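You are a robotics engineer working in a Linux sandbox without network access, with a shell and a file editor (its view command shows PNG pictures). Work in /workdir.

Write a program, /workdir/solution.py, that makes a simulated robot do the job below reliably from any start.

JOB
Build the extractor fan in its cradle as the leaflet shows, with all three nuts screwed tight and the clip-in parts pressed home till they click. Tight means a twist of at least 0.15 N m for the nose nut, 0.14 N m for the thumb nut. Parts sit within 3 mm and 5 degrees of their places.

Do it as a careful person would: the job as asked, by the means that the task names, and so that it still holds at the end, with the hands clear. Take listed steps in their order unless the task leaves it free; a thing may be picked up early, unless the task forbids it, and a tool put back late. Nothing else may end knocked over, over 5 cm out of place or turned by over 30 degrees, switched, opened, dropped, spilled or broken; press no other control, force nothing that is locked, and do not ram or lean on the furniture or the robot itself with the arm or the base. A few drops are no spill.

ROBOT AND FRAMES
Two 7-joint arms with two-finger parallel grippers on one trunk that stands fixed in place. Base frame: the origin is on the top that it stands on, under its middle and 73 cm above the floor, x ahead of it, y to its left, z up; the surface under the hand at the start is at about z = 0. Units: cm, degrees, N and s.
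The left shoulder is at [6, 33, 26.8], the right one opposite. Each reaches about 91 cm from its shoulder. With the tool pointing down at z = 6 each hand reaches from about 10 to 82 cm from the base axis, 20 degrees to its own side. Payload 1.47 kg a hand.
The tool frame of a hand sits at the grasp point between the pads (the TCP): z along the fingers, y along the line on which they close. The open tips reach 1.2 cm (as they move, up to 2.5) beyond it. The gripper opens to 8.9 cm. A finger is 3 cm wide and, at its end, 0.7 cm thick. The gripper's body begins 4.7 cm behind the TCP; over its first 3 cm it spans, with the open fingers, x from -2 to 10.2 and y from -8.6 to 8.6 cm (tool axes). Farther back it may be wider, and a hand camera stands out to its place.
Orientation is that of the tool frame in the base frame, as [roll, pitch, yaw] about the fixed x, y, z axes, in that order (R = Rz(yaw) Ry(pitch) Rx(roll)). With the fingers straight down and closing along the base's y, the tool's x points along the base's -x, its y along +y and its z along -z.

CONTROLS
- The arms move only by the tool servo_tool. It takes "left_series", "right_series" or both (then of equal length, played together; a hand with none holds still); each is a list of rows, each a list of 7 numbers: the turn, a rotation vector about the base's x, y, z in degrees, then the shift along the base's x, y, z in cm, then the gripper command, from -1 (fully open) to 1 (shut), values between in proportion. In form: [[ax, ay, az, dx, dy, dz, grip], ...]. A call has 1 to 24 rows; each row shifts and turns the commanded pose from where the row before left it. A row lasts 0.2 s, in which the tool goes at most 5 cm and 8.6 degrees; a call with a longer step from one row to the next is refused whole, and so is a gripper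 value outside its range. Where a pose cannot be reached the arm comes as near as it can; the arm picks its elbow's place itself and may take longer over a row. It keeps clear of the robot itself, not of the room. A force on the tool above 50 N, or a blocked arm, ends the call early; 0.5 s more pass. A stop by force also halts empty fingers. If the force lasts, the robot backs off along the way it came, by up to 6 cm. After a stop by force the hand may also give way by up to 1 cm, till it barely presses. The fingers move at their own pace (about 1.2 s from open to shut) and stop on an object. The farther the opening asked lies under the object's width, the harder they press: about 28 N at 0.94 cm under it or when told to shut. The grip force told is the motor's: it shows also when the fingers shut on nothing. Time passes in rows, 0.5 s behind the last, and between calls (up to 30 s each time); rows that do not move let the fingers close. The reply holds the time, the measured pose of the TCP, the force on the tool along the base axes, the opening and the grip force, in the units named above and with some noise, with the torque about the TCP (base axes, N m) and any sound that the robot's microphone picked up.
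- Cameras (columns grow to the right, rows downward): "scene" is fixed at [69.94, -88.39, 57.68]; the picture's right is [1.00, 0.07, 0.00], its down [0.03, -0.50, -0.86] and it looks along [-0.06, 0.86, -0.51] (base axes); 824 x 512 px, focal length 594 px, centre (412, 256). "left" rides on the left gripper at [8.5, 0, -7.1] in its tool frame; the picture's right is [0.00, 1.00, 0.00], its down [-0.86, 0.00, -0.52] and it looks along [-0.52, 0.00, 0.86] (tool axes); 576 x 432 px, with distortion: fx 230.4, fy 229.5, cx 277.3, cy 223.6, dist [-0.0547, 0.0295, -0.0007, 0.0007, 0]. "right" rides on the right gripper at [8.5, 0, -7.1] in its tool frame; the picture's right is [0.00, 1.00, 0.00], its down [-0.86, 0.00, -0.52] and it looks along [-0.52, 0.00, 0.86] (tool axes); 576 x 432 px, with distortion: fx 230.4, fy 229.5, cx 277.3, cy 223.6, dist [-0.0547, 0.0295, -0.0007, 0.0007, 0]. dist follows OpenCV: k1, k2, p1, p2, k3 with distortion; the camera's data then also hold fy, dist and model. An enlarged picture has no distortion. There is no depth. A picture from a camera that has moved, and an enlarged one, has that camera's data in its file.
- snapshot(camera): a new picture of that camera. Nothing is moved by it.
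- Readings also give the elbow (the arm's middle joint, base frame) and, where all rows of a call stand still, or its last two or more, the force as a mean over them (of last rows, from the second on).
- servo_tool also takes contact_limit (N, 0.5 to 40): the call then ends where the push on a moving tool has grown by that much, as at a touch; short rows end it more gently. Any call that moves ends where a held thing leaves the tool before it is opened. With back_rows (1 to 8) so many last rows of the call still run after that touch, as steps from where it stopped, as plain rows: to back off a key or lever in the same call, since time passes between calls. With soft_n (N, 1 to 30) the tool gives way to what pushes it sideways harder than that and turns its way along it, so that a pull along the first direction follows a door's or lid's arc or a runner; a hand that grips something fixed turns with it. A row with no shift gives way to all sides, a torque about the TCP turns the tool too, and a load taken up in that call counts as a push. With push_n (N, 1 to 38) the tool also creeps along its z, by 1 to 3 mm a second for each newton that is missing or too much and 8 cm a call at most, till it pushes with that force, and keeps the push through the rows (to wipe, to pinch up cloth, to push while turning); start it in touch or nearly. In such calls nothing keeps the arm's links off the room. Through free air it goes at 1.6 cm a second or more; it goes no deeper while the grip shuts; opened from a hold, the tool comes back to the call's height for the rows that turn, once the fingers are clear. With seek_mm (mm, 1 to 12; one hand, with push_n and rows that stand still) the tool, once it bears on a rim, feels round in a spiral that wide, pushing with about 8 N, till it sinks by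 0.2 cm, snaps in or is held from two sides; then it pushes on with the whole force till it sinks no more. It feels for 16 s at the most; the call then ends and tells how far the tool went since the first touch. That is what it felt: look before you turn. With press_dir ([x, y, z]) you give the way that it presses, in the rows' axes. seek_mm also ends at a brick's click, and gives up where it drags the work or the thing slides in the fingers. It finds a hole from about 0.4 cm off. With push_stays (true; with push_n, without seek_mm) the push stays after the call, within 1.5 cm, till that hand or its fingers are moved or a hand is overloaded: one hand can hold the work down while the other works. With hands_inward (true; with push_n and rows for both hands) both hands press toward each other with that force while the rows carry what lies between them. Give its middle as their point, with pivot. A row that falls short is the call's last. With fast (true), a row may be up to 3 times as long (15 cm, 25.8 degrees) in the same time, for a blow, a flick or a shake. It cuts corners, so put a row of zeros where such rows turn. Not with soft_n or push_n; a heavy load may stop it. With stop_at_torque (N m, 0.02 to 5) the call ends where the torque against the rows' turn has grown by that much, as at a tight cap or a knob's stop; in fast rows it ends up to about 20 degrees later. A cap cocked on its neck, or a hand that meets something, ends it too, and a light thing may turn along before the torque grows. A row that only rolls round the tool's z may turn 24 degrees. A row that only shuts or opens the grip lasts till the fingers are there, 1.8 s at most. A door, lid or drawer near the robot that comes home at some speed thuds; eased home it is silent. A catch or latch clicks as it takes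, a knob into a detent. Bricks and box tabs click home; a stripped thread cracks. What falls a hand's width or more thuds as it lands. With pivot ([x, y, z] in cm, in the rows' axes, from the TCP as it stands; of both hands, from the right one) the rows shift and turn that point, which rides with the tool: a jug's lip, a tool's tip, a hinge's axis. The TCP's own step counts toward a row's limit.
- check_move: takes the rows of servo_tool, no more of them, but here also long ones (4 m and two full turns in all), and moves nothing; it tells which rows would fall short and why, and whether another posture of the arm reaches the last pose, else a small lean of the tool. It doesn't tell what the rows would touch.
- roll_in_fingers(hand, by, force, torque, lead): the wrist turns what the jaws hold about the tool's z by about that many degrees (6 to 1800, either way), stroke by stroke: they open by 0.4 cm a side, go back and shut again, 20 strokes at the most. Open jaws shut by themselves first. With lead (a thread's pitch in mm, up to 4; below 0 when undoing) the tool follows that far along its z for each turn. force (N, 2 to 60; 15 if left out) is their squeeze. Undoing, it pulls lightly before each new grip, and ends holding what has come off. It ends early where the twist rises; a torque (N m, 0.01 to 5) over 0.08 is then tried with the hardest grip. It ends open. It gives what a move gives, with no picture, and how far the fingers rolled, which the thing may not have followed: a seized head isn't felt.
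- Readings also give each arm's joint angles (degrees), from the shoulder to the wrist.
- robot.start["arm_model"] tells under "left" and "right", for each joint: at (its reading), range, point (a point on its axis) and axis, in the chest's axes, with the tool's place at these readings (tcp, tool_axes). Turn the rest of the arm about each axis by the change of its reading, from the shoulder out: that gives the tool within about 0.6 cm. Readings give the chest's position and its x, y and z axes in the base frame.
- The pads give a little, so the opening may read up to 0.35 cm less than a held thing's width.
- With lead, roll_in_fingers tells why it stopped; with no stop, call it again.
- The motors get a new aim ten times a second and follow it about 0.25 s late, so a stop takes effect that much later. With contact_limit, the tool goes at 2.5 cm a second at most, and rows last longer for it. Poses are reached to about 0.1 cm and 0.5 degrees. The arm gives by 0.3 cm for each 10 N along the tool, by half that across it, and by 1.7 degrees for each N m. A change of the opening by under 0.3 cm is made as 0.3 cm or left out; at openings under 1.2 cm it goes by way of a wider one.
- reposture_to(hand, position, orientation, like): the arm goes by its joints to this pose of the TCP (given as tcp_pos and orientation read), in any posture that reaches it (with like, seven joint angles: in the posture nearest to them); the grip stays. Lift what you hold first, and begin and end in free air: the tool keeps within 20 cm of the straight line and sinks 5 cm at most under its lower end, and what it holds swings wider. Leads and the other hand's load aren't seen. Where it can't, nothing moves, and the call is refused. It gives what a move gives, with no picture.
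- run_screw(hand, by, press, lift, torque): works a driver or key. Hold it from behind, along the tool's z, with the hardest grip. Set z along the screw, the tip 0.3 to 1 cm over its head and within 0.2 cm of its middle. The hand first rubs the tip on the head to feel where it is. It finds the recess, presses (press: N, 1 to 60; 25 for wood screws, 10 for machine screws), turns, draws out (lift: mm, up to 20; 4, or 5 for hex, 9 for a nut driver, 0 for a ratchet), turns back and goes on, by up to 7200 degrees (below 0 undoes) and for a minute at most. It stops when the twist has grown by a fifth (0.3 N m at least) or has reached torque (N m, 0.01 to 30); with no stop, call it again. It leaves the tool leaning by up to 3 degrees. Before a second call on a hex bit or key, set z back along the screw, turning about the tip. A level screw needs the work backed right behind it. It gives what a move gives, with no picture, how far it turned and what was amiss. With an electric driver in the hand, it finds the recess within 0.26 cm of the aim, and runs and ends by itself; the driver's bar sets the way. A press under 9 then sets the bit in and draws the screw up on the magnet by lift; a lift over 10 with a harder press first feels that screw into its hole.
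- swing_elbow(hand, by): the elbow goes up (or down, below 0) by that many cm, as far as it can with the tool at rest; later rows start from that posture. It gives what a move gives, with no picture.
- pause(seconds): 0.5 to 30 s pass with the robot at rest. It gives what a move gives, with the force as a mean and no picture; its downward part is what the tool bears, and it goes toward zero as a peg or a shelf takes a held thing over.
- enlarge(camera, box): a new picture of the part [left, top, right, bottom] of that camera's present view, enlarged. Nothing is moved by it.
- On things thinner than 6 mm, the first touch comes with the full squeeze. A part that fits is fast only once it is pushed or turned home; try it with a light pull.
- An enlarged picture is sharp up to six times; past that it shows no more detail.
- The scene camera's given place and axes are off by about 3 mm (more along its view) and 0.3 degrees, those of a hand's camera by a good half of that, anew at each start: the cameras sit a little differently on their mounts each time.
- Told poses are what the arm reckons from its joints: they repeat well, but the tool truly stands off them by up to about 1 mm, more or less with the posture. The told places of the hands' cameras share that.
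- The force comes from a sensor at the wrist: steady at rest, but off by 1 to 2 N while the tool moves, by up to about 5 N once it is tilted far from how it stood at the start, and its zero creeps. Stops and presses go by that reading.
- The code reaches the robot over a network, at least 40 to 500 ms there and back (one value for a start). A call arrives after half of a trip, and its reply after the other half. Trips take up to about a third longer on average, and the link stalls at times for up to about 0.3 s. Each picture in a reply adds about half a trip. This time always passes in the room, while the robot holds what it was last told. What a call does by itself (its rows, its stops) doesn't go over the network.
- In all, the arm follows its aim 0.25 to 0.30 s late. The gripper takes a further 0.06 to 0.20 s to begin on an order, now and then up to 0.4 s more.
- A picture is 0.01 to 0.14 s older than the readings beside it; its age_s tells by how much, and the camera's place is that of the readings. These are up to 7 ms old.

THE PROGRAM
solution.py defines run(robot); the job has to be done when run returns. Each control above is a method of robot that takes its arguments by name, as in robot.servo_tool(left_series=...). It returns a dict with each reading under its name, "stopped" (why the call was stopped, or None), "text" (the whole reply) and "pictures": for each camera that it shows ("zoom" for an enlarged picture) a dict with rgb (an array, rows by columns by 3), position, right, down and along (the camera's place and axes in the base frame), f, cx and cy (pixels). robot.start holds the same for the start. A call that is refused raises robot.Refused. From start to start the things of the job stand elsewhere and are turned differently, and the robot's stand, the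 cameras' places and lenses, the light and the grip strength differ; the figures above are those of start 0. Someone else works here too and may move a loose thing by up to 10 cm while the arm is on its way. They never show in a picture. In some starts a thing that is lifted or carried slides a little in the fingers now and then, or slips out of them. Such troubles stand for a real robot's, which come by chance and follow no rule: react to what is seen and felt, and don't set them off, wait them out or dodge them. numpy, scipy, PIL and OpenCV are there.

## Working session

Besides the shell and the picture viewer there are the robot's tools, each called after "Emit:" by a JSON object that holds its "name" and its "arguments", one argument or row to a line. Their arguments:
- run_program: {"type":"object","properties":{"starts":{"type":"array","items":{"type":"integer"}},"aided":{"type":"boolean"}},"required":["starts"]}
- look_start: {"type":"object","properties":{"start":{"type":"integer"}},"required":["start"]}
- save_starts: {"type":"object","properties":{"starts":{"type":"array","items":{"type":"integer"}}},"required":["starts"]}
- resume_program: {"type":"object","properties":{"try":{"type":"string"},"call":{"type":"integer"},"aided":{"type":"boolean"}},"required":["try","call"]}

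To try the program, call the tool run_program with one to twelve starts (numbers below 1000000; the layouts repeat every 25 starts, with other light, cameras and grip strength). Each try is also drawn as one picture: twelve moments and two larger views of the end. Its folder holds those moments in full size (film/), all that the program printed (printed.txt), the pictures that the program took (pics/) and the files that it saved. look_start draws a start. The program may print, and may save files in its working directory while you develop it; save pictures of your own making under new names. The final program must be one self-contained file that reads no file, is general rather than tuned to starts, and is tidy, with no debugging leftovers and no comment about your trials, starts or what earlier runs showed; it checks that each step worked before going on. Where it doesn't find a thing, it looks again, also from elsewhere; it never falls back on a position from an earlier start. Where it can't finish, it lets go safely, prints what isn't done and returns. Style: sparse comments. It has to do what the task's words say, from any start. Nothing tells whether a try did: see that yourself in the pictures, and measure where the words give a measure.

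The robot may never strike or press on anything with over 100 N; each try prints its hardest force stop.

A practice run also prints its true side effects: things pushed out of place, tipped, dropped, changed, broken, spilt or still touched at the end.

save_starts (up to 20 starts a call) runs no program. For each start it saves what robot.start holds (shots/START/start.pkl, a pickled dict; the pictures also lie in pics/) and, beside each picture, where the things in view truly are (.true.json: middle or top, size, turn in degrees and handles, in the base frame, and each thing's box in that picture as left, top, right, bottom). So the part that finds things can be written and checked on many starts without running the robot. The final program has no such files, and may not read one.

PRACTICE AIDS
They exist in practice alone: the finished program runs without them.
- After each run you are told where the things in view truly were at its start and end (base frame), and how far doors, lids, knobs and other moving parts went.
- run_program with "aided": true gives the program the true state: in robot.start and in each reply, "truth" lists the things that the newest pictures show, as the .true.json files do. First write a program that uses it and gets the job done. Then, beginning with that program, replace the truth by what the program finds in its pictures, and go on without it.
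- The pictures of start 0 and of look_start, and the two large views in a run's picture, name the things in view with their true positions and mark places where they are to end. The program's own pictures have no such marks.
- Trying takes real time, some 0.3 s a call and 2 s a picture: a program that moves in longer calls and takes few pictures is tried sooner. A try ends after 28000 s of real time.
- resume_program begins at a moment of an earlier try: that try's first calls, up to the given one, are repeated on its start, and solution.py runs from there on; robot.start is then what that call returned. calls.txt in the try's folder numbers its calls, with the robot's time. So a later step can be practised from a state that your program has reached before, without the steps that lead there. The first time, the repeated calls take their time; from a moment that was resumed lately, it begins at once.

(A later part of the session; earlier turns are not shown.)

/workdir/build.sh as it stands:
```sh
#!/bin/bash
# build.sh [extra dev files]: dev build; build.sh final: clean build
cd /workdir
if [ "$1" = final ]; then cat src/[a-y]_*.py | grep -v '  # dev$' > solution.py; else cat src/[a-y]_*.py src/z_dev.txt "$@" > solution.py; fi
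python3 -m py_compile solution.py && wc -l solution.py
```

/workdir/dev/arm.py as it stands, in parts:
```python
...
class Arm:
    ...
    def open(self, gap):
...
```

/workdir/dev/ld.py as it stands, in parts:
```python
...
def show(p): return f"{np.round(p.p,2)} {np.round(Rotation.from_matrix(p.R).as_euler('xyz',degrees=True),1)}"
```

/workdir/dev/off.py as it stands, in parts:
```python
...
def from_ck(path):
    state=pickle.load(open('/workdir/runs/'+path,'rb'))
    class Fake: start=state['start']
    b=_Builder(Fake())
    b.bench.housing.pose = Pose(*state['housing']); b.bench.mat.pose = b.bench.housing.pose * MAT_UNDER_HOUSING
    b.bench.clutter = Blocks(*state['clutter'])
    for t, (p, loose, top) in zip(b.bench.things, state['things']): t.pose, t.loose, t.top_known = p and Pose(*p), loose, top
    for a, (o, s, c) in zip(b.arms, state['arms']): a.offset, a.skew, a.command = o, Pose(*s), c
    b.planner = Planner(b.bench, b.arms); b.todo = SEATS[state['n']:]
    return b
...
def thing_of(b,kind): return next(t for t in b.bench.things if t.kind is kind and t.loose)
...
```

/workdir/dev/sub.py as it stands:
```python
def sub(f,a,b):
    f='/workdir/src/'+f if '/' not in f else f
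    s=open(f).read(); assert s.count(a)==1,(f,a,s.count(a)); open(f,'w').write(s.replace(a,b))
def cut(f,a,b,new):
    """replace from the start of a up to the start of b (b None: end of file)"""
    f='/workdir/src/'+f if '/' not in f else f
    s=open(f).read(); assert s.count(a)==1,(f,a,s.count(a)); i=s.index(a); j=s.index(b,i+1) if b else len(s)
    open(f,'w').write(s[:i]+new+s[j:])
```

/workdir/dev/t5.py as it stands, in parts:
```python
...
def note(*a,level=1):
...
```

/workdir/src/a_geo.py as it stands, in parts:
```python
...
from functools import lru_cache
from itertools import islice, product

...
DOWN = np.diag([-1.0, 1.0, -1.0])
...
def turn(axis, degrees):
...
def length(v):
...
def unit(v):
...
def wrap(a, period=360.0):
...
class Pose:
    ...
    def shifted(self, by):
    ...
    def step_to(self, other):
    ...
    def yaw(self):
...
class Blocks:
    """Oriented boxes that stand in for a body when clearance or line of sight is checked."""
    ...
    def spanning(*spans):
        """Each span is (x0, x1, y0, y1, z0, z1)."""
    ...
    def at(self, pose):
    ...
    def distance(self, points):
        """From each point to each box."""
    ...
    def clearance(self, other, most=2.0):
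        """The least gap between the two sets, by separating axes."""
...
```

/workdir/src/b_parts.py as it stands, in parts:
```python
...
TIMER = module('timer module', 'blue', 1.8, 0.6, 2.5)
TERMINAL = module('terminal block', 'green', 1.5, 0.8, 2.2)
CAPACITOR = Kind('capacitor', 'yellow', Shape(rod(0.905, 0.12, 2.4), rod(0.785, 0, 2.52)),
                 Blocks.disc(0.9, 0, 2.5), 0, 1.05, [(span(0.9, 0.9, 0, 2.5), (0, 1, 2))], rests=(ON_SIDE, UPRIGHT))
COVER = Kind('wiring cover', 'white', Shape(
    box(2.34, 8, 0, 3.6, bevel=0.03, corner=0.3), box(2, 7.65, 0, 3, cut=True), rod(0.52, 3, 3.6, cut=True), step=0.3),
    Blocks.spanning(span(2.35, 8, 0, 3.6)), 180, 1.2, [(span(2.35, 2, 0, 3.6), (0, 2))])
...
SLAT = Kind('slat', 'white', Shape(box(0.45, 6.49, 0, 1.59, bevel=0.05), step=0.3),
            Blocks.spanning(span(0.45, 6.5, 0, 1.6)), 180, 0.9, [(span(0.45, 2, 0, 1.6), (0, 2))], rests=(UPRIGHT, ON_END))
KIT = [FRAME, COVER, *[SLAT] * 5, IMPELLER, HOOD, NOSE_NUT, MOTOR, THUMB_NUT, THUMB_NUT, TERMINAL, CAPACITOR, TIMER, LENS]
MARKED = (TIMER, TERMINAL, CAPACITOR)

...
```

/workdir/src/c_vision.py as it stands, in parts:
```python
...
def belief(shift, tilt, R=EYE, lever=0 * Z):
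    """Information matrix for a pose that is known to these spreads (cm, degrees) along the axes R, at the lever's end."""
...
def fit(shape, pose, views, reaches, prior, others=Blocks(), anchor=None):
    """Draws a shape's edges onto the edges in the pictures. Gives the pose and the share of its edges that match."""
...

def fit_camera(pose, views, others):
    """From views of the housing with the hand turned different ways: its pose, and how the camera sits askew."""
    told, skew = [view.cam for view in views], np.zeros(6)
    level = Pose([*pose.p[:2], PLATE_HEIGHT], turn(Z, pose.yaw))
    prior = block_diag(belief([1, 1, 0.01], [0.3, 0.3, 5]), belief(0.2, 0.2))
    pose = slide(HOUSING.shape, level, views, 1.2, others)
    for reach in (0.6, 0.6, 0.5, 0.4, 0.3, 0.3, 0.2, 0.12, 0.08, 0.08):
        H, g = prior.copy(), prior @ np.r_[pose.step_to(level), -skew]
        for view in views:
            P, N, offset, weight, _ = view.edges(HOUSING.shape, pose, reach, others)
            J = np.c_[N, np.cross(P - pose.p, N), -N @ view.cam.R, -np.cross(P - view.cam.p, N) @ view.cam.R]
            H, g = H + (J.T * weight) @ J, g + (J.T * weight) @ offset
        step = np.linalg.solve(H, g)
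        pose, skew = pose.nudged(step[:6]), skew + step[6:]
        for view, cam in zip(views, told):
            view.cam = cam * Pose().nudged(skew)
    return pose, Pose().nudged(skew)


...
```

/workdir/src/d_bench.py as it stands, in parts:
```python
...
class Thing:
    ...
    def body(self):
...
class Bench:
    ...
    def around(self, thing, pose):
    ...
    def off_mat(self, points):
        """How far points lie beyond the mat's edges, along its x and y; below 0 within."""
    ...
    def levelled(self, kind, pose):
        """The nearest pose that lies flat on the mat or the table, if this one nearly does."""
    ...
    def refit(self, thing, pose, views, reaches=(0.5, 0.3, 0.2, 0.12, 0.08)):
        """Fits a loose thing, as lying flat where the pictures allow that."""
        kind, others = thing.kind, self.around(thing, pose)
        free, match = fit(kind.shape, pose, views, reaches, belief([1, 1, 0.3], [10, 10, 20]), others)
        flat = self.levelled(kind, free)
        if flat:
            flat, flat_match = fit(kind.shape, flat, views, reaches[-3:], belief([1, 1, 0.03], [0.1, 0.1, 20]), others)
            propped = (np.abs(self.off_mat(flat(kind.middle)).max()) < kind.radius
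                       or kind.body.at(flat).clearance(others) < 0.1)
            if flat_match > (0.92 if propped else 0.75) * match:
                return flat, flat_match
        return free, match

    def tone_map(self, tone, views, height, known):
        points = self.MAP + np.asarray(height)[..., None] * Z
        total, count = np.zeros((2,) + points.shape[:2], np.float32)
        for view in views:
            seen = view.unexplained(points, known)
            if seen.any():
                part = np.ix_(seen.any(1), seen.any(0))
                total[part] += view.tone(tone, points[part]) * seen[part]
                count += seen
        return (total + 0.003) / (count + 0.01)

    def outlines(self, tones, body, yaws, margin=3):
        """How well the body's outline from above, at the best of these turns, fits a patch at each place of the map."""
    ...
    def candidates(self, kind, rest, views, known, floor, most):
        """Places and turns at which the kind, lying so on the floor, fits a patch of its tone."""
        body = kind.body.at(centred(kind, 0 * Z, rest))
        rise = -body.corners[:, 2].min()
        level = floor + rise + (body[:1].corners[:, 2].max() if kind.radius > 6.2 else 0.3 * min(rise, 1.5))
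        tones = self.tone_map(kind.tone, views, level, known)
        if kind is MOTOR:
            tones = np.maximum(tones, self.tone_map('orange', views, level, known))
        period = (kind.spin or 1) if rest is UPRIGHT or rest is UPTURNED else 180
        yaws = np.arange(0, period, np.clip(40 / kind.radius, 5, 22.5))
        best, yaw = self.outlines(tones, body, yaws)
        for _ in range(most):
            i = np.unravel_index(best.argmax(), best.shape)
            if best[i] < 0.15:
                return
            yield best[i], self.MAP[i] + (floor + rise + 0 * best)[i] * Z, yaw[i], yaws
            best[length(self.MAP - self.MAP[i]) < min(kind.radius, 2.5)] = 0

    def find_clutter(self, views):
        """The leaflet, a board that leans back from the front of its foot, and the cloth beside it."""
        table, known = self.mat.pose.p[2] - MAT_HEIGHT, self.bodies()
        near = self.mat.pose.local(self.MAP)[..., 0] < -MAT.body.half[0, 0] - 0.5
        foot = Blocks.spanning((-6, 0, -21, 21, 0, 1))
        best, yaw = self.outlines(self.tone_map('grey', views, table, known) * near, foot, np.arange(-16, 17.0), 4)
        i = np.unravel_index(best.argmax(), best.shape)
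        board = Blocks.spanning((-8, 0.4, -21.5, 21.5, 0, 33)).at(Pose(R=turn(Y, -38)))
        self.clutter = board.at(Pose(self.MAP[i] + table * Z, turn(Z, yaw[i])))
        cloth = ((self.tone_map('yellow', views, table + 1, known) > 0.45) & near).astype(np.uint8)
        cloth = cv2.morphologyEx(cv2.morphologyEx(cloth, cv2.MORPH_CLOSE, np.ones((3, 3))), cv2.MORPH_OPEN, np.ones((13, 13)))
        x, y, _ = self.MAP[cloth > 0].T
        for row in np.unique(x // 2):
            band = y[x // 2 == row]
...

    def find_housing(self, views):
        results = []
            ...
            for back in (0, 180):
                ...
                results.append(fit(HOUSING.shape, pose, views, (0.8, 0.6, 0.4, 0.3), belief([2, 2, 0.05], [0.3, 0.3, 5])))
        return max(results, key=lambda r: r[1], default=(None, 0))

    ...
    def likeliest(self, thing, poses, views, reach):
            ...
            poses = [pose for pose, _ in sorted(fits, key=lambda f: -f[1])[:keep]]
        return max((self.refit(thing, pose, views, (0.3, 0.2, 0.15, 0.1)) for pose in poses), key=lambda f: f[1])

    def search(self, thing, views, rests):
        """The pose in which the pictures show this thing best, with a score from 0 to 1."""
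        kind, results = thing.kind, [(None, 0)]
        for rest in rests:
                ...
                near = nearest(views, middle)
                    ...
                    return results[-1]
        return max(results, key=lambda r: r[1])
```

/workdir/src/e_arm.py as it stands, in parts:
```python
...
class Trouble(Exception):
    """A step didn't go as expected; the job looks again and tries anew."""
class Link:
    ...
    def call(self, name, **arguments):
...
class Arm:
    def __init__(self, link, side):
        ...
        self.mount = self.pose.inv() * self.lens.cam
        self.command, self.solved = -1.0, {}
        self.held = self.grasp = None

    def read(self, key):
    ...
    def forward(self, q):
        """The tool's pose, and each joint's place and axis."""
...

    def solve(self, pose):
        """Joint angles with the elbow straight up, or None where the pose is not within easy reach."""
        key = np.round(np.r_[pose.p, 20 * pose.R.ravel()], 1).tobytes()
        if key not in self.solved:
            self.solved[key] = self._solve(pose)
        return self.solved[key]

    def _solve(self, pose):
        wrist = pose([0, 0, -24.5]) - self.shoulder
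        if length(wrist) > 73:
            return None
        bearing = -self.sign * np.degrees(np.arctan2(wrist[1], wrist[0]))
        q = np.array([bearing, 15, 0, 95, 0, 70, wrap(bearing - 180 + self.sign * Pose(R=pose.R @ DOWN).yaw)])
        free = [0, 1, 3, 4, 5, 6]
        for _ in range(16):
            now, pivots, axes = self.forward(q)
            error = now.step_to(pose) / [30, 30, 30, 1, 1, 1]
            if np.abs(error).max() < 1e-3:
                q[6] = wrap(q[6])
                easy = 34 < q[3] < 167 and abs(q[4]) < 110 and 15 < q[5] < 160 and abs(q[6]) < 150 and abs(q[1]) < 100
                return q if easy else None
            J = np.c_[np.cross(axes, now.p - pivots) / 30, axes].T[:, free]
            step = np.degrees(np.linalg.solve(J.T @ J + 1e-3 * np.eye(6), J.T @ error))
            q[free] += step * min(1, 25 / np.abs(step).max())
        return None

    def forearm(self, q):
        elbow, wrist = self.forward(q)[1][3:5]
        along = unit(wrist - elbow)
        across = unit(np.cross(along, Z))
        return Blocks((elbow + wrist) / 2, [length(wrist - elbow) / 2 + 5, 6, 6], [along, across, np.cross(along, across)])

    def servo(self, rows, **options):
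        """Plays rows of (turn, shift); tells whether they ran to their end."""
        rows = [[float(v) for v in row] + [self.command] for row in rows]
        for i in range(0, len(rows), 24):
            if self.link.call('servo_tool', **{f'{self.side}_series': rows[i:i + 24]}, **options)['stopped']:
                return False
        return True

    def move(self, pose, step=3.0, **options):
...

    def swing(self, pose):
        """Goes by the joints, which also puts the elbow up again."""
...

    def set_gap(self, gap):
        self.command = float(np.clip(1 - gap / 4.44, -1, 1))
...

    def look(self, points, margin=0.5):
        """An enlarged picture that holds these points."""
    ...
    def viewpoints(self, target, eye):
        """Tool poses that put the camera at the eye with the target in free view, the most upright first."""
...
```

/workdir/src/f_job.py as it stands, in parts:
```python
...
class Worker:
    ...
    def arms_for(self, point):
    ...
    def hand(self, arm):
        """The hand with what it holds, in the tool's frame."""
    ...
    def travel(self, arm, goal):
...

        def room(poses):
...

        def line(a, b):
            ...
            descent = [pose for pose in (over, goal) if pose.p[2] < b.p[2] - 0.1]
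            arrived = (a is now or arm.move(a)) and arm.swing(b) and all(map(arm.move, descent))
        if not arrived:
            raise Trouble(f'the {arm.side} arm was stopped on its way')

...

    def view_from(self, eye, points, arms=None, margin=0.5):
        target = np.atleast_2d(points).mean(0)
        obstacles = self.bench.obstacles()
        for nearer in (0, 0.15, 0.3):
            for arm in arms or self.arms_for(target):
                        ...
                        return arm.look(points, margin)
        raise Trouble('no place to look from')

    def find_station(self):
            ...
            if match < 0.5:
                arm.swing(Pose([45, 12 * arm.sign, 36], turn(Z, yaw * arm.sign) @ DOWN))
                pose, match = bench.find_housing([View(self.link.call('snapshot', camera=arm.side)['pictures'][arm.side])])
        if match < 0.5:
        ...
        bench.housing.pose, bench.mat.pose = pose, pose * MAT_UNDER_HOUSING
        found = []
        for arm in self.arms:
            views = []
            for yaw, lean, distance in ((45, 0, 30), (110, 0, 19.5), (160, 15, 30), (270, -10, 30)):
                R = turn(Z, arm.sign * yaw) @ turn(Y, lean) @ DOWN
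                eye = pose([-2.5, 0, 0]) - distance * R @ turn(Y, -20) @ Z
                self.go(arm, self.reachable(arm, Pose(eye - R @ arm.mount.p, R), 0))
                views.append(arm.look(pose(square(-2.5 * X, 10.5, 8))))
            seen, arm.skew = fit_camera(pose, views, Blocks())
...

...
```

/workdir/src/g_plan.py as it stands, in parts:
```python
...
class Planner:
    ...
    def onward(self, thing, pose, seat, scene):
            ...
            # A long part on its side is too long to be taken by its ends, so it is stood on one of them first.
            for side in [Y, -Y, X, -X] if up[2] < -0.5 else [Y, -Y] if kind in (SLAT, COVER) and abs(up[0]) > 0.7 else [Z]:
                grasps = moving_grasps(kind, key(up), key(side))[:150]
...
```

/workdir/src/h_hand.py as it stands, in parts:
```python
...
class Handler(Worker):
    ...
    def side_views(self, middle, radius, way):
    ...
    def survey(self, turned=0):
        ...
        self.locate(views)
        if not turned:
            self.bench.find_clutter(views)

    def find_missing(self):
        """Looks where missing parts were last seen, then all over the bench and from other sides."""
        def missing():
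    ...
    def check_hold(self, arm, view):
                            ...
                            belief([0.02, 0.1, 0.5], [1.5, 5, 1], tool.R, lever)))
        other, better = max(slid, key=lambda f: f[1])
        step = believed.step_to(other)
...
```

View /tmp/m.png

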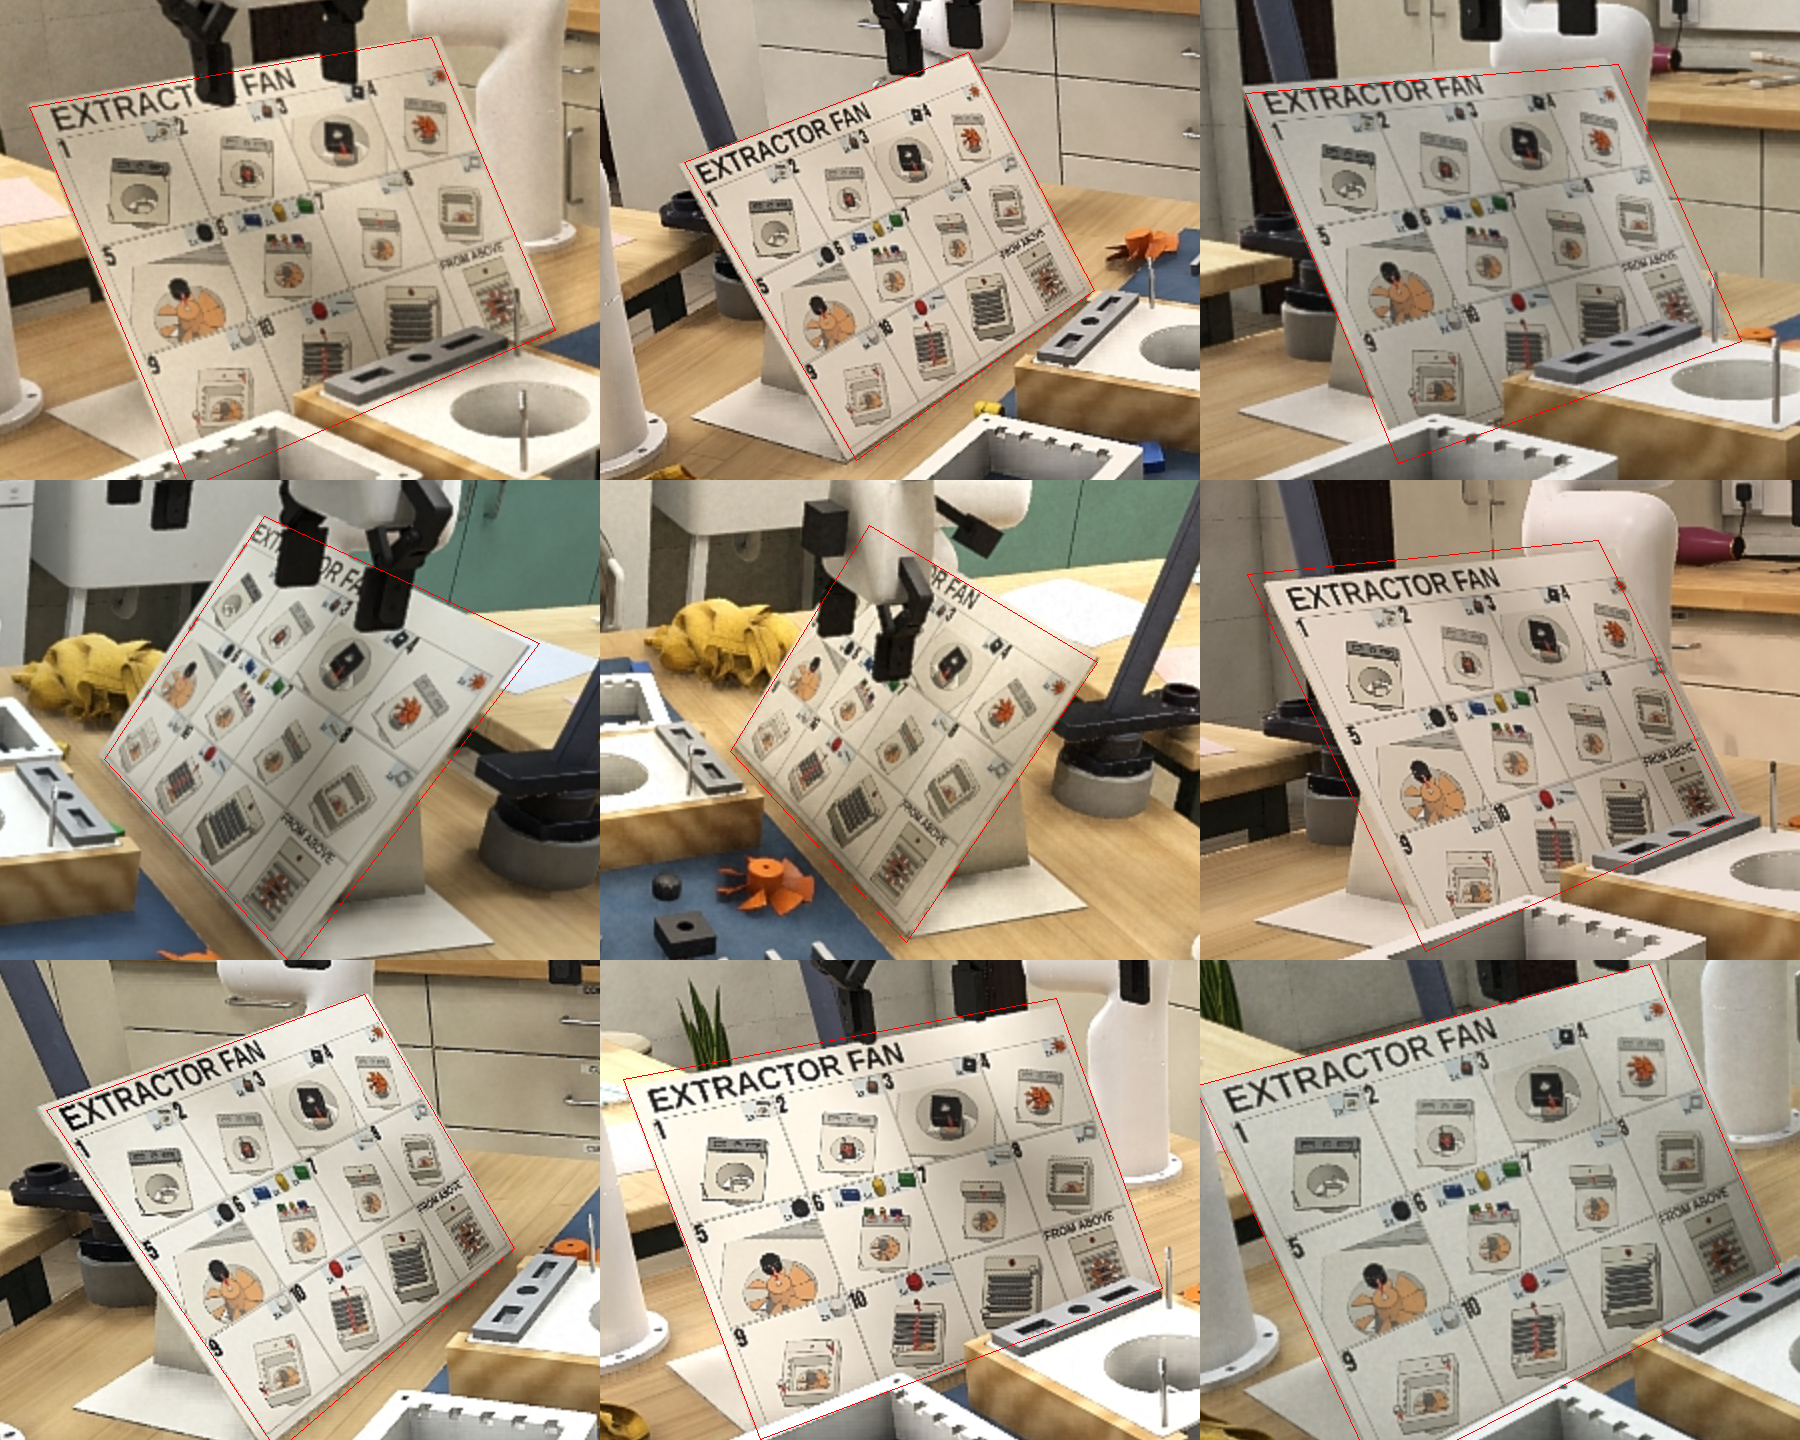

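```bash
cd /workdir
python3 - <<'EOF'
exec(open('/workdir/dev/sub.py').read())
sub('d_bench.py','''        board = Blocks.spanning((-8, 0.4, -21.5, 21.5, 0, 33)).at(Pose(R=turn(Y, -38)))
        self.clutter = board.at(Pose(self.MAP[i] + table * Z, turn(Z, yaw[i])))
''','''        board = Blocks.spanning((-1, 0, -21.3, 21.3, 0, 30.3), (-10, 0, -21.3, 21.3, 0, 20))
        self.clutter = board.at(Pose(self.MAP[i] + table * Z, turn(Z, yaw[i])) * Pose([-0.3, 0, 0.4], turn(Y, -30)))
''')
cut('d_bench.py','''        kind, others = thing.kind, self.around(thing, pose)
        free, match''','    def tone_map','''        kind, others, lying = thing.kind, self.around(thing, pose), belief([1, 1, 0.03], [0.1, 0.1, 20])
        if kind in LONG and abs(pose.R[2, 1]) < 0.5:
            pose, _ = best(fit(kind.shape, pose.shifted(k * pose.R[:, 1]), views, (0.5, 0.3, 0.15), lying, others)
                           for k in (0, -0.9, 0.9, -1.8, 1.8))
        free, match = fit(kind.shape, pose, views, reaches, belief([1, 1, 0.3], [10, 10, 20]), others)
        flat, flat_match = best(fit(kind.shape, flat, views, reaches, lying, others)
                                for flat in (self.levelled(kind, pose), self.levelled(kind, free)) if flat)
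        if flat:
            propped = (np.abs(self.off_mat(flat(kind.middle)).max()) < kind.radius
                       or kind.body.at(flat).clearance(others) < 0.1)
            if flat_match > (0.92 if propped else 0.75) * match:
                return flat, flat_match
        return free, match

''')
sub('c_vision.py','''def fit_camera(''','''def best(fits):
    return max(fits, key=lambda f: f[1], default=(None, 0))


def fit_camera(''')
sub('b_parts.py','MARKED = (TIMER, TERMINAL, CAPACITOR)','MARKED, LONG = (TIMER, TERMINAL, CAPACITOR), (SLAT, COVER)')
s=open('src/d_bench.py').read()
s=s.replace('return max(results, key=lambda r: r[1], default=(None, 0))','return best(results)').replace('return max(results, key=lambda r: r[1])','return best(results)')
s=s.replace('return max((self.refit(thing, pose, views, (0.3, 0.2, 0.15, 0.1)) for pose in poses), key=lambda f: f[1])','return best(self.refit(thing, pose, views, (0.3, 0.2, 0.15, 0.1)) for pose in poses)')
s=s.replace('kind, results = thing.kind, [(None, 0)]','kind, results = thing.kind, []')
s=s.replace('''        best, yaw = self.outlines(tones, body, yaws)
        for _ in range(most):
            i = np.unravel_index(best.argmax(), best.shape)
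            if best[i] < 0.15:
                return
            yield best[i], self.MAP[i] + (floor + rise + 0 * best)[i] * Z, yaw[i], yaws
            best[length''','''        score, yaw = self.outlines(tones, body, yaws)
        for _ in range(most):
            i = np.unravel_index(score.argmax(), score.shape)
            if score[i] < 0.15:
                return
            yield score[i], self.MAP[i] + (floor + rise + 0 * score)[i] * Z, yaw[i], yaws
            score[length''')
s=s.replace('''        best, yaw = self.outlines(self.tone_map('grey', views, table, known) * near, foot, np.arange(-16, 17.0), 4)
        i = np.unravel_index(best.argmax(), best.shape)''','''        score, yaw = self.outlines(self.tone_map('grey', views, table, known) * near, foot, np.arange(-16, 17.0), 4)
        i = np.unravel_index(score.argmax(), score.shape)''')
open('src/d_bench.py','w').write(s)
sub('h_hand.py','other, better = max(slid, key=lambda f: f[1])','other, better = best(slid)')
sub('g_plan.py','if kind in (SLAT, COVER) and abs','if kind in LONG and abs')

cut('e_arm.py','    def solve(self, pose):','    def forearm','''    def solve(self, pose):
        """Joint angles with the elbow up, or None where the pose is not within easy reach."""
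        key = np.round(np.r_[pose.p, 20 * pose.R.ravel()], 1).tobytes()
        if key not in self.solved:
            postures = takewhile(lambda q: q is not None, (self.posture(pose, swivel) for swivel in (0, -15, -30)))
            self.solved[key] = next((q for q in postures if self.shoulder_room(q) > 0.4), None)
        return self.solved[key]

    def posture(self, pose, swivel):
        wrist = pose([0, 0, -24.5]) - self.shoulder
        if length(wrist) > 73:
            return None
        bearing = -self.sign * np.degrees(np.arctan2(wrist[1], wrist[0]))
        q = np.array([bearing, 15, swivel, 95, 0, 70, wrap(bearing - 180 + self.sign * Pose(R=pose.R @ DOWN).yaw)])
        free = [0, 1, 3, 4, 5, 6]
        for _ in range(16):
            now, pivots, axes = self.forward(q)
            error = now.step_to(pose) / [30, 30, 30, 1, 1, 1]
            if np.abs(error).max() < 1e-3:
                q[6] = wrap(q[6])
                easy = 34 < q[3] < 167 and abs(q[4]) < 110 and 15 < q[5] < 160 and abs(q[6]) < 150 and abs(q[1]) < 100
                return q if easy else None
            J = np.c_[np.cross(axes, now.p - pivots) / 30, axes].T[:, free]
            step = np.degrees(np.linalg.solve(J.T @ J + 1e-3 * np.eye(6), J.T @ error))
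            q[free] += step * min(1, 25 / np.abs(step).max())
        return None

    def mind(self, clutter):
        self.clutter, self.solved = clutter, {}

    def shoulder_room(self, q):
        """How far the upper arm, which bulges inward at the shoulder, stays from the clutter."""
        _, pivots, axes = self.forward(q)
        along = unit(pivots[2] - pivots[1])
        inward = np.cross(along * [1, 1, 0], Z) * self.sign
        inward = axes[1] * np.sign(axes[1] @ turn(Z, -self.sign * q[0]) @ Y * -self.sign)
        core = [pivots[1] + a * along + b * inward for a, b in product(range(0, 17, 2), (0, 4.5, 8.5))]
        return self.clutter.distance(np.array(core)).min(initial=99) - 4.5

''')
sub('e_arm.py','''        inward = np.cross(along * [1, 1, 0], Z) * self.sign
''','')
sub('e_arm.py','''        self.command, self.solved = -1.0, {}
''','''        self.command, self.clutter, self.solved = -1.0, Blocks(), {}
''')
sub('a_geo.py','import islice, product','import islice, product, takewhile')
cut('e_arm.py','    def swing(self, pose):','    def set_gap','''    def swing(self, pose, q, splits=2):
        """Goes by the joints, in shorter legs where the robot finds no way for the whole."""
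        angles = Rotation.from_matrix(pose.R).as_euler('xyz', degrees=True)
        try:
            return not self.link.call('reposture_to', hand=self.side, position=(pose.p - self.offset).tolist(),
                                      orientation=angles.tolist(), like=q.tolist())['stopped']
        except Trouble:
            note('refused', show(pose), sys.exc_info()[1])  # dev
            if not splits:
                raise
        middle = (self.read('joint angles') + q) / 2
        return self.swing(self.forward(middle)[0], middle, splits - 1) and self.swing(pose, q, splits - 1)

''')
sub('f_job.py','''        if length(goal.p - now.p) < 15 and np.abs(joints - arm.solve(goal)).max() < 35 and abs(joints[2]) < 12 and \\
                room(line(now, goal)) >= enough:
''','''        change = np.abs(joints - arm.solve(goal))
        if length(goal.p - now.p) < 15 and change.max() < 35 and change[2] < 12 and room(line(now, goal)) >= enough:
''')
sub('f_job.py','''arm.swing(b) and all(map(arm.move, descent))
        if not arrived:
''','''arm.swing(b, arm.solve(b)) and all(map(arm.move, descent))
        if not arrived or length(arm.pose.p - goal.p) > 1:
''')
sub('f_job.py','''                arm.swing(Pose([45, 12 * arm.sign, 36], turn(Z, yaw * arm.sign) @ DOWN))
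''','''                above = Pose([45, 12 * arm.sign, 36], turn(Z, yaw * arm.sign) @ DOWN)
                arm.swing(above, arm.solve(above))
''')
EOF
./build.sh && cat > /tmp/a.py <<'EOF'
exec(open('/workdir/dev/off.py').read())
def fix(b):
    c=b.bench.clutter[:1]; R=c.axes[0].T; foot=c.mid[0]-R@[-3.8,0,16.5]; P=Pose(foot,R@turn(Y,38))
    board = Blocks.spanning((-1, 0, -21.3, 21.3, 0, 30.3), (-10, 0, -21.3, 21.3, 0, 20))
    b.bench.clutter=board.at(P*Pose([-0.3, 0, 0.4], turn(Y, -30)))+b.bench.clutter[1:]
    for a in b.arms: a.mind(b.bench.clutter)
b=from_ck('024_start35/ck04.pkl'); fix(b); a=b.arms[1]
q=np.array([-15.4, 59.2, -2.5, 53.0, -3.3, 102.2, -9.0]); print('event',a.shoulder_room(q))
for arm in b.arms:
  print(arm.side, arm.forward(np.array([20,40,0,90,0,50,0.]))[2][1], arm.forward(np.array([20,40,0,90,0,50,0.]))[1][2])
for n in (35,29,25,26):
  b=from_ck(f'024_start{n}/ck00.pkl'); fix(b)
  for arm in b.arms[::-1]:
    print(n,arm.side)
    for x in (40,50,60,66):
        row=[]
        for y in (-50,-40,-30,-20,-10,0) if arm.sign<0 else (-5,5,15,25,35):
            P=Pose([x,y,2.5],turn(Z,arm.sign*150)@DOWN)
            qs=[arm.posture(P,s) for s in (0,-15,-30)]
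            row.append('/'.join('-' if q is None else f'{arm.shoulder_room(q):.1f}' for q in qs))
        print('  ',x,*[r.ljust(15) for r in row])
EOF
python3 /tmp/a.py
```

```text
1694 solution.py
event -0.41769674976449345
left [0.34 0.94 0.  ] [23.69 26.57 49.25]
right [-0.34  0.94  0.  ] [ 23.7  -26.54  49.25]
35 right
   40 0.6/2.8/5.0     2.7/4.9/5.5     5.0/5.5/5.5     5.5/5.5/5.5     5.4/5.4/5.4     5.1/5.2/5.3    
   50 1.2/3.2/4.8     2.9/4.8/5.1     4.7/5.2/5.2     5.2/5.1/5.1     4.9/4.9/5.0     4.4/4.5/4.7    
   60 1.2/2.6/3.6     2.5/4.0/4.1     3.9/4.4/4.1     4.3/4.2/4.0     3.8/3.8/3.8     3.0/3.1/3.3    
   66 0.8/1.8/2.4     2.0/3.1/3.1     3.1/3.5/3.1     3.4/3.2/3.0     2.8/2.7/2.6     1.5/1.6/1.6    
35 left
   40 12.9/14.1/13.7  12.7/14.7/15.1  11.5/13.7/15.5  9.6/11.7/13.9   8.1/9.5/11.5   
   50 10.3/11.5/11.2  10.7/12.4/13.1  10.2/12.0/13.7  9.1/10.8/12.7   8.1/9.4/11.1   
   60 6.9/7.3/7.0     8.5/9.2/9.6     8.7/9.6/10.3    8.4/9.3/10.0    7.9/8.6/9.2    
   66 3.4/2.9/2.5     6.6/6.5/6.2     7.7/7.8/7.6     7.8/8.1/8.0     7.7/7.9/7.8    
29 right
   40 3.2/3.2/4.5     3.2/4.3/6.2     4.5/6.4/8.6     6.5/8.7/10.7    8.2/10.3/11.2   9.2/10.4/10.4  
   50 3.1/3.5/4.7     3.3/4.6/6.3     4.3/6.1/8.1     5.6/7.6/9.5     6.7/8.6/9.6     7.2/8.6/8.8    
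   60 3.1/3.4/4.0     3.4/4.2/5.1     3.9/5.1/6.2     4.6/5.9/7.0     5.1/6.2/7.0     4.8/5.7/5.7    
   66 3.1/3.3/3.3     3.3/3.7/3.9     3.6/4.2/4.6     4.0/4.6/5.0     3.8/4.4/4.7     2.7/3.0/3.0    
29 left
   40 6.3/6.4/6.4     7.0/6.9/6.9     6.7/7.2/7.2     5.6/6.8/7.2     3.2/5.5/6.7    
   50 5.3/5.3/5.2     6.1/6.2/6.0     5.8/6.6/6.5     5.0/6.3/6.8     3.2/5.3/6.4    
   60 3.5/3.2/2.8     4.4/4.7/4.2     4.5/5.3/5.0     3.9/5.0/5.5     2.7/4.4/5.0    
   66 1.0/0.6/0.0     2.8/3.2/2.5     3.4/3.9/3.7     3.0/3.9/4.2     2.0/3.3/3.7    
25 right
   40 0.9/3.1/4.8     3.0/4.8/4.8     4.8/4.8/4.8     4.8/4.8/4.8     4.8/4.8/4.8     4.6/4.7/4.8    
   50 1.5/3.5/4.3     3.2/4.6/4.5     4.6/4.6/4.6     4.5/4.5/4.6     4.4/4.4/4.5     4.0/4.2/4.4    
   60 1.5/2.9/3.2     2.8/3.8/3.5     3.9/3.8/3.7     3.7/3.7/3.7     3.4/3.5/3.7     2.8/3.1/3.3    
   66 1.0/2.1/2.2     2.2/3.0/2.6     3.1/3.0/2.8     2.9/2.8/2.8     2.3/2.5/2.6     1.4/1.6/1.6    
25 left
   40 16.1/16.8/16.4  16.1/17.9/18.0  15.0/17.2/18.8  13.1/15.2/17.5  11.4/13.0/15.0 
   50 13.1/14.2/13.6  13.9/15.5/15.9  13.5/15.3/16.7  12.5/14.2/16.0  11.4/12.8/14.4 
   60 9.1/9.6/9.3     11.1/11.8/11.9  11.7/12.5/13.0  11.5/12.3/12.9  11.0/11.7/12.2 
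   66 5.2/5.1/4.9     8.9/8.7/8.4     10.3/10.3/10.0  10.7/10.7/10.5  10.7/10.7/10.3 
26 right
   40 -0.1/2.1/4.3    2.0/4.2/5.4     4.3/5.5/6.0     5.5/6.0/6.0     5.9/5.9/5.9     5.6/5.7/5.7    
   50 0.6/2.6/4.2     2.3/4.2/5.3     4.0/5.2/5.7     4.9/5.7/5.6     5.4/5.3/5.2     4.9/4.8/4.8    
   60 0.6/2.1/3.1     2.0/3.4/4.1     3.3/4.2/4.6     3.8/4.7/4.3     4.0/4.2/3.8     3.5/3.2/3.0    
   66 0.2/1.4/2.0     1.4/2.6/2.9     2.6/3.2/3.6     2.9/3.5/3.2     2.8/3.0/2.5     1.8/1.5/1.2    
26 left
   40 14.7/14.6/14.5  15.3/15.8/15.7  14.3/16.1/16.3  12.3/14.6/16.3  10.2/12.1/14.4 
   50 12.3/12.5/12.0  13.2/14.3/13.8  12.7/14.6/14.9  11.5/13.5/15.0  10.0/11.8/13.8 
   60 8.7/8.8/7.9     10.2/11.1/10.6  10.5/11.8/12.1  10.0/11.3/12.3  9.3/10.3/11.3  
   66 4.2/4.4/4.1     7.6/8.2/7.7     8.7/9.3/9.4     8.8/9.4/9.7     8.5/8.9/9.0    
```

```bash
cd /workdir && python3 - <<'EOF'
exec(open('/workdir/dev/sub.py').read())
cut('e_arm.py','''            postures = takewhile''','        return self.solved[key]','''            found = []
            for swivel in (0, -15, -30):
                if (q := self.posture(pose, swivel)) is None or found and found[-1][1] > 1.2:
                    break
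                found.append((q, self.shoulder_room(q)))
            q, room = best(found)
            self.solved[key] = q if room > 0.2 else None
''')
sub('e_arm.py','''                if (q := self.posture(pose, swivel)) is None or found and found[-1][1] > 1.2:
''','''                if found and found[-1][1] > 1.2 or (q := self.posture(pose, swivel)) is None:
''')
sub('a_geo.py','import islice, product, takewhile','import islice, product')
cut('e_arm.py','''        along = unit(pivots[2] - pivots[1])''','''        core =''','''        along, inward = unit(pivots[2] - pivots[1]), -self.sign * axes[1]
''')
sub('h_hand.py','''        if not turned:
            self.bench.find_clutter(views)
''','''        if not turned:
            self.bench.find_clutter(views)
            for arm in self.arms:
                arm.mind(self.bench.clutter)
''')
sub('z_dev.txt','''    b.planner = Planner(b.bench, b.arms); b.todo''','''    for a in b.arms: a.mind(b.bench.clutter)
    b.planner = Planner(b.bench, b.arms); b.todo''')
sub('/workdir/dev/off.py','''    b.planner = Planner''','''    if path<'026':
        c=b.bench.clutter[:1]; R=c.axes[0].T; foot=c.mid[0]-R@[-3.8,0,16.5]; P=Pose(foot,R@turn(Y,38))
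        board = Blocks.spanning((-1, 0, -21.3, 21.3, 0, 30.3), (-10, 0, -21.3, 21.3, 0, 20))
        b.bench.clutter=board.at(P*Pose([-0.3, 0, 0.4], turn(Y, -30)))+b.bench.clutter[1:]
    for a in b.arms: a.mind(b.bench.clutter)
    b.planner = Planner''')
cut('f_job.py','''        for nearer in (0, 0.15, 0.3):''','''        raise Trouble('no place''','''        for spin, nearer in product((0, 30, -30, 60, -60), (0, 0.15, 0.3)):
            for arm in self.arms_for(target):
                place = target + turn(Z, spin) @ (eye - target)
                for pose in arm.viewpoints(target, place + nearer * (arm.shoulder - place) * [1, 1, 0]):
                    q = arm.solve(pose)
                    if q is not None and (self.hand(arm).at(pose) + arm.forearm(q)).clearance(obstacles, 3) > 2.5:
                        self.go(arm, pose)
                        return arm.look(points, margin)
''')
sub('f_job.py','def view_from(self, eye, points, arms=None, margin=0.5):','def view_from(self, eye, points, margin):')
EOF
./build.sh; grep -n -B3 -A3 "no place" runs/024_start25/log.txt | head -30 | cut -c1-200; cat > /tmp/a.py <<'EOF'
exec(open('/workdir/dev/off.py').read())
b=from_ck('024_start25/ck05.pkl')
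t=thing_of(b,CAPACITOR); print(show(t.pose))
def go(arm,pose): print(arm.side,show(pose),np.round(arm.solve(pose)),np.round((pose*arm.mount).p-t.middle,1))
b.go=go
for a in b.arms: a.look=lambda *x:None
t0=time.time()
axis=t.pose.R[:,2]
try: list(b.side_views(t.middle,t.kind.radius,unit(axis*[1,1,0])))
except Trouble as e: print(e)
print(time.time()-t0)
EOF
python3 /tmp/a.py
```

```text
1702 solution.py
109-  pushed 26 [44.64 -3.01 10.81] [-0.7  2.1  1.4]
110-  verify 0.92 [-0.01  0.    0.  ] [-0.9 -0.6  0.5]
111-== step 5 capacitor call 326 t=589
112:TROUBLE no place to look from
113:TROUBLE no place to look from
114:TROUBLE no place to look from
115:TROUBLE no place to look from
116:TROUBLE no place to look from
117:TROUBLE no place to look from
[ 34.55 -31.89   0.91] [90.   0.  49.9]
right [ 37.94 -36.59  16.19] [-164.4   21.6    5.8] [-12.  -3.   0. 131.   9.  78. -19.] [13.1 -4.8 18.5]
right [ 34.56 -37.23  16.17] [ 164.6   21.6 -165.8] [-10. -40. -15. 166.  22.  47. 127.] [-10.7  -8.9  18.5]
0.7909245491027832
```

```bash
cd /workdir && grep "F in" runs/025_start3/log.txt | cut -c1-150; python3 dev/st.py 024 2>/dev/null | cut -c1-220 | head -60
```

```text
left [-10.6, 1.8, 1] 0 F in/z 13.8 26.4 across -0.6 drift in/z -0.03 0.0 tilt 0.0
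left [-10.6, 1.8, 1] 0.25 F in/z 3.8 22.2 across -0.1 drift in/z 0.04 -0.01 tilt 0.4
left [-10.6, 1.8, 1] 0.5 F in/z -3.2 21.0 across -0.4 drift in/z 0.13 -0.01 tilt 0.7
left [6.5, 0, 0] 0 F in/z 9.6 20.0 across -0.2 drift in/z -0.04 -0.01 tilt 0.2
left [6.5, 0, 0] 0.25 F in/z 2.8 17.7 across 0.7 drift in/z 0.09 0.02 tilt 0.2
left [6.5, 0, 0] 0.5 F in/z -5.3 16.6 across 1.0 drift in/z 0.02 -0.03 tilt 0.7
right [-10.6, 1.8, 1] 0 F in/z 16.6 31.6 across -0.3 drift in/z -0.01 -0.01 tilt 0.1
right [-10.6, 1.8, 1] 0.25 F in/z 7.7 27.1 across -0.2 drift in/z 0.04 -0.04 tilt 0.2
right [-10.6, 1.8, 1] 0.5 F in/z -1.3 24.8 across -0.3 drift in/z 0.1 0.0 tilt 0.7
right [6.5, 0, 0] 0 F in/z 13.1 24.8 across 0.4 drift in/z -0.08 -0.04 tilt 0.4
right [6.5, 0, 0] 0.25 F in/z 4.9 21.2 across 0.3 drift in/z 0.09 -0.02 tilt 0.5
right [6.5, 0, 0] 0.5 F in/z -3.2 19.6 across 0.4 drift in/z 0.16 0.01 tilt 0.8
motor: -.02 -.04 -.0 -.02 -.05 [30: 1.28 .07] -.05 -.0 [33: 1.27 .6] .01 [35: 1.34 .02] -.05
hood: [25: 1.28f.34P] [26: 1.39f1.39 1.42f1.44s.15P] [27: 1.42f1.43 1.41f1.42s.14] [28: 1.38f.36] .05 [30: 1.4f1.39 1.37f.42P] [31:! .08P] [32: .14P] .08 [34: .14P] .12 [36:! 1.41f1.41 1.42f1.43s.13]
impeller: .02 -.02 .04 -.0 .13 [30: 3.78 .0] 2.79 .02 [33: 3.82 .0] .08 .01 2.75
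nose nut: .53 .58 .58 .56 .58 [30: 1.0 .77s.69] .58 .57 .56 .62 .58 [36: .85 1.21s.8 .7]
timer module: .6 [26: .79f.54] .64 .55 .58 .62 [31:! .57] [32: .72f.65P] [33: .67f.59] [34: .77f.6] [35:!!! .67f.6P] [36: .69f.61P]
capacitor: [25:!!!!!!] [26:! .67f.55PPP! .64P] [27:!!!!!!] .66 [29: .66f.6] [30:!!!!!!] [31:!!!!!!] [32:!!!!!!] .62 [34:!!!!!!] .54 [36:!!!!!!]
terminal block: [26:!!!!! .68f.68 .22] [28: .74f.74 .2] [29: .71f.71 .25P] .13 .12
wiring cover: [26: .19P] [28: 1.01f.95 1.02f1.01s.14] [29:!!!!!!] .12 [35: .96f.13]
front frame: .03 4.11 -.07 -.03
thumb nut: .45 .44 .46 .53 .47 [33: 1.16 .48] [35: 1.03 1.32s.6] .47
pilot lens: [26: .43f.43 .36f.36s-.07] [28: .36f.32 .14] [33: .36f.35 .13P] [35: .41f.41 .07]
slat: [26: .57f-.04] .09 [26:! .65f.6 .69f.29PPPP! .23PPPP!! .79f.72 .64f.23PPPP! -.02PPPP!] .15 .5 [28: .55P] [28: .66f.23PPPP!!!!!!] .15 .07 .13 .13 .49 [35: .5P] .48 .1 [35: .58f.53P] .48
26 capacitor slid 0.73->0.91 [ 0.    0.1  -0.28] [-1.  -3.7  0. ]; 26 terminal block ['heard: thud']; 26 slat moved; 27 capacitor moved; 29 hood slid 0.69->0.88 [ 0.01 -0.03  0.34] [ 0.2 -0.3  0.2]; 29 wiring cover ['hea
```

```bash
cd /workdir && sed -n '/== step 7/,$p' runs/024_start29/log.txt | head -14 | cut -c1-220; awk '$1>=405 && $1<=420' runs/024_start29/calls.txt; grep -h "slid" runs/02[34]_start*/log.txt | awk '{ if ($0 ~ /hold/) print }' | wc -l; python3 dev/st.py 023 2>/dev/null | tail -1 | cut -c1-900;  python3 dev/st.py 024 2>/dev/null | tail -1 | cut -c1-900
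```

```text
== step 7 wiring cover call 404 t=748
t=748 wiring cover right slack 0.6 lean 0 -> None
  confirm wiring cover 0.94 [ 57.27 -29.59   1.21] [-0.   0.  -0.1] [ 0.03 -0.01 -0.01]
  took wiring cover right 4.64 4.7
    stopped: servo_tool stopped in row 4 (right hand): the held thing left the tool; the commanded pose is now the measured one
    ['heard: thud']
TROUBLE the right arm was stopped on its way
    ['heard: thud, thud']
found wiring cover 0.58 [26.73 10.64  0.07] [ 0.7 -3.3 28.5]
TROUBLE no hand gets at the wiring cover
TROUBLE no hand gets at the wiring cover
TROUBLE no hand gets at the wiring cover
TROUBLE no hand gets at the wiring cover
TROUBLE no hand gets at the wiring cover
405 750.6 s servo_tool
406 754.1 s reposture_to
407 756.0 s reposture_to
408 756.4 s enlarge
409 759.2 s servo_tool
410 761.2 s servo_tool
411 763.5 s servo_tool
412 765.9 s servo_tool
413 767.6 s servo_tool
414 768.7 s servo_tool
415 770.7 s servo_tool
416 772.6 s servo_tool
417 776.0 s reposture_to
418 776.3 s enlarge
419 778.7 s reposture_to
420 779.0 s enlarge
287
2 motor slid 0.69->0.91 [-0.17 -0.04  0.39] [-0.   0.3 -0.4]; 2 impeller moved; 5 slat moved; 8 front frame slid 0.52->0.93 [-0.03  0.06  0.59] [ 0.2 -0.2  0.3]
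26 capacitor slid 0.73->0.91 [ 0.    0.1  -0.28] [-1.  -3.7  0. ]; 26 terminal block ['heard: thud']; 26 slat moved; 27 capacitor moved; 29 hood slid 0.69->0.88 [ 0.01 -0.03  0.34] [ 0.2 -0.3  0.2]; 29 wiring cover ['heard: thud']; 29 wiring cover ['heard: thud, thud']; 31 hood moved; 32 capacitor slid 0.2->0.43 [-0.03  0.   -0.23] [-0.1 18.6 -0.4]; 36 hood moved
```

```bash
cd /workdir && cat > dev/e14.py <<'EOF'
def run(robot):
    def show_all(r, tag):
        print(tag, r['time_s'], {k: r[k] for k in r if k.startswith('right_') and k.split('_',1)[1] in ('tcp_pos','finger_gap','grasp_force','ft_force')}, r.get('stopped'), [l for l in r['text'].splitlines() if l.startswith('heard')])
    show_all(robot.start, 'start')
    r = robot.servo_tool(right_series=[[0,0,0,0,0,2.9,1]]*5); show_all(r, 'raise')
    for k in range(6):
        robot.snapshot(camera='scene')
    show_all(robot.pause(seconds=1), 'end')
    robot.snapshot(camera='scene')
EOF
./build.sh dev/e14.py
```

```text
1711 solution.py
```

Emit:
{"name": "resume_program", "arguments": {
  "try": "024_start29",
  "call": 413
}}

```text
start 29: the program ran to its end; ended at 775 s after 9 calls; force stops 0; side effects: xf cover on the floor; picture: runs/027_start29/film.png
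truly, at the start (base frame, cm): fan motor middle [49.8, 8.0, 4.9], turned 90.0 degrees; impeller middle [38.3, 13.5, 2.6], turned -8.0 degrees; front frame middle [42.3, -29.5, 3.4], turned 90.0 degrees; motor hood middle [48.5, 14.8, 2.2], turned -127.0 degrees; nose nut middle [62.5, 15.2, 2.2], turned -121.0 degrees; terminal block middle [39.1, -41.9, 2.0], turned 58.0 degrees; capacitor middle [62.3, -32.5, 2.1], turned 34.0 degrees; timer module middle [49.4, -43.4, 1.8], turned 41.0 degrees; wiring cover middle [57.3, -29.5, 3.0], turned 90.0 degrees; pilot lens middle [54.7, -43.5, 2.0], turned 89.0 degrees; thumb nut middle [58.3, 12.0, 2.1], turned 90.0 degrees; thumb nut middle [57.6, 16.6, 2.1], turned 113.0 degrees; grille slat middle [57.3, 27.5, 2.0], turned 90.0 degrees; grille slat middle [52.8, 27.5, 2.0], turned 90.0 degrees; grille slat middle [48.3, 27.5, 2.0], turned 90.0 degrees; grille slat middle [43.8, 27.5, 2.0], turned 90.0 degrees
truly, at the end (base frame, cm): fan motor middle [50.3, -7.5, 5.6], turned 1.0 degrees; impeller middle [50.3, -7.6, 6.9], turned -33.0 degrees; front frame middle [42.3, -29.5, 3.4], turned 90.0 degrees; motor hood middle [50.3, -7.5, 4.3], turned 90.0 degrees; nose nut middle [50.3, -7.5, 9.2], turned -163.0 degrees; terminal block middle [39.7, -12.1, 8.4], turned 90.0 degrees; capacitor middle [39.7, -7.5, 8.6], turned 111.0 degrees; timer module middle [39.7, -3.1, 8.6], turned -90.0 degrees; wiring cover middle [159.2, -1.2, -71.2], turned -93.0 degrees; pilot lens middle [54.7, -43.5, 2.0], turned 89.0 degrees; thumb nut middle [58.3, 12.0, 2.1], turned 90.0 degrees; thumb nut middle [57.6, 16.6, 2.1], turned 113.0 degrees; grille slat middle [57.3, 27.5, 2.0], turned 90.0 degrees; grille slat middle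 [52.8, 27.5, 2.0], turned 90.0 degrees; grille slat middle [48.3, 27.5, 2.0], turned 90.0 degrees; grille slat middle [43.8, 27.5, 2.0], turned 90.0 degrees
start 767.6 {'right_tcp_pos': [57.31, -29.5, 19.97], 'right_ft_force': [-0.3, -0.2, -0.2], 'right_finger_gap': 3.32, 'right_grasp_force': 1.2} stopped in row 4 (right hand): the held thing left the tool; the commanded pose is now the measured one ['heard: thud']
raise 769.5 {'right_tcp_pos': [57.2, -29.52, 34.38], 'right_ft_force': [-0.2, 0.1, -0.3], 'right_finger_gap': 0.0, 'right_grasp_force': 21.8} None ['heard: thud, thud']
end 774.6 {'right_tcp_pos': [57.23, -29.51, 34.42], 'right_ft_force': [0.1, 0.2, -0.2], 'right_finger_gap': 0.0, 'right_grasp_force': 21.7} None []
```

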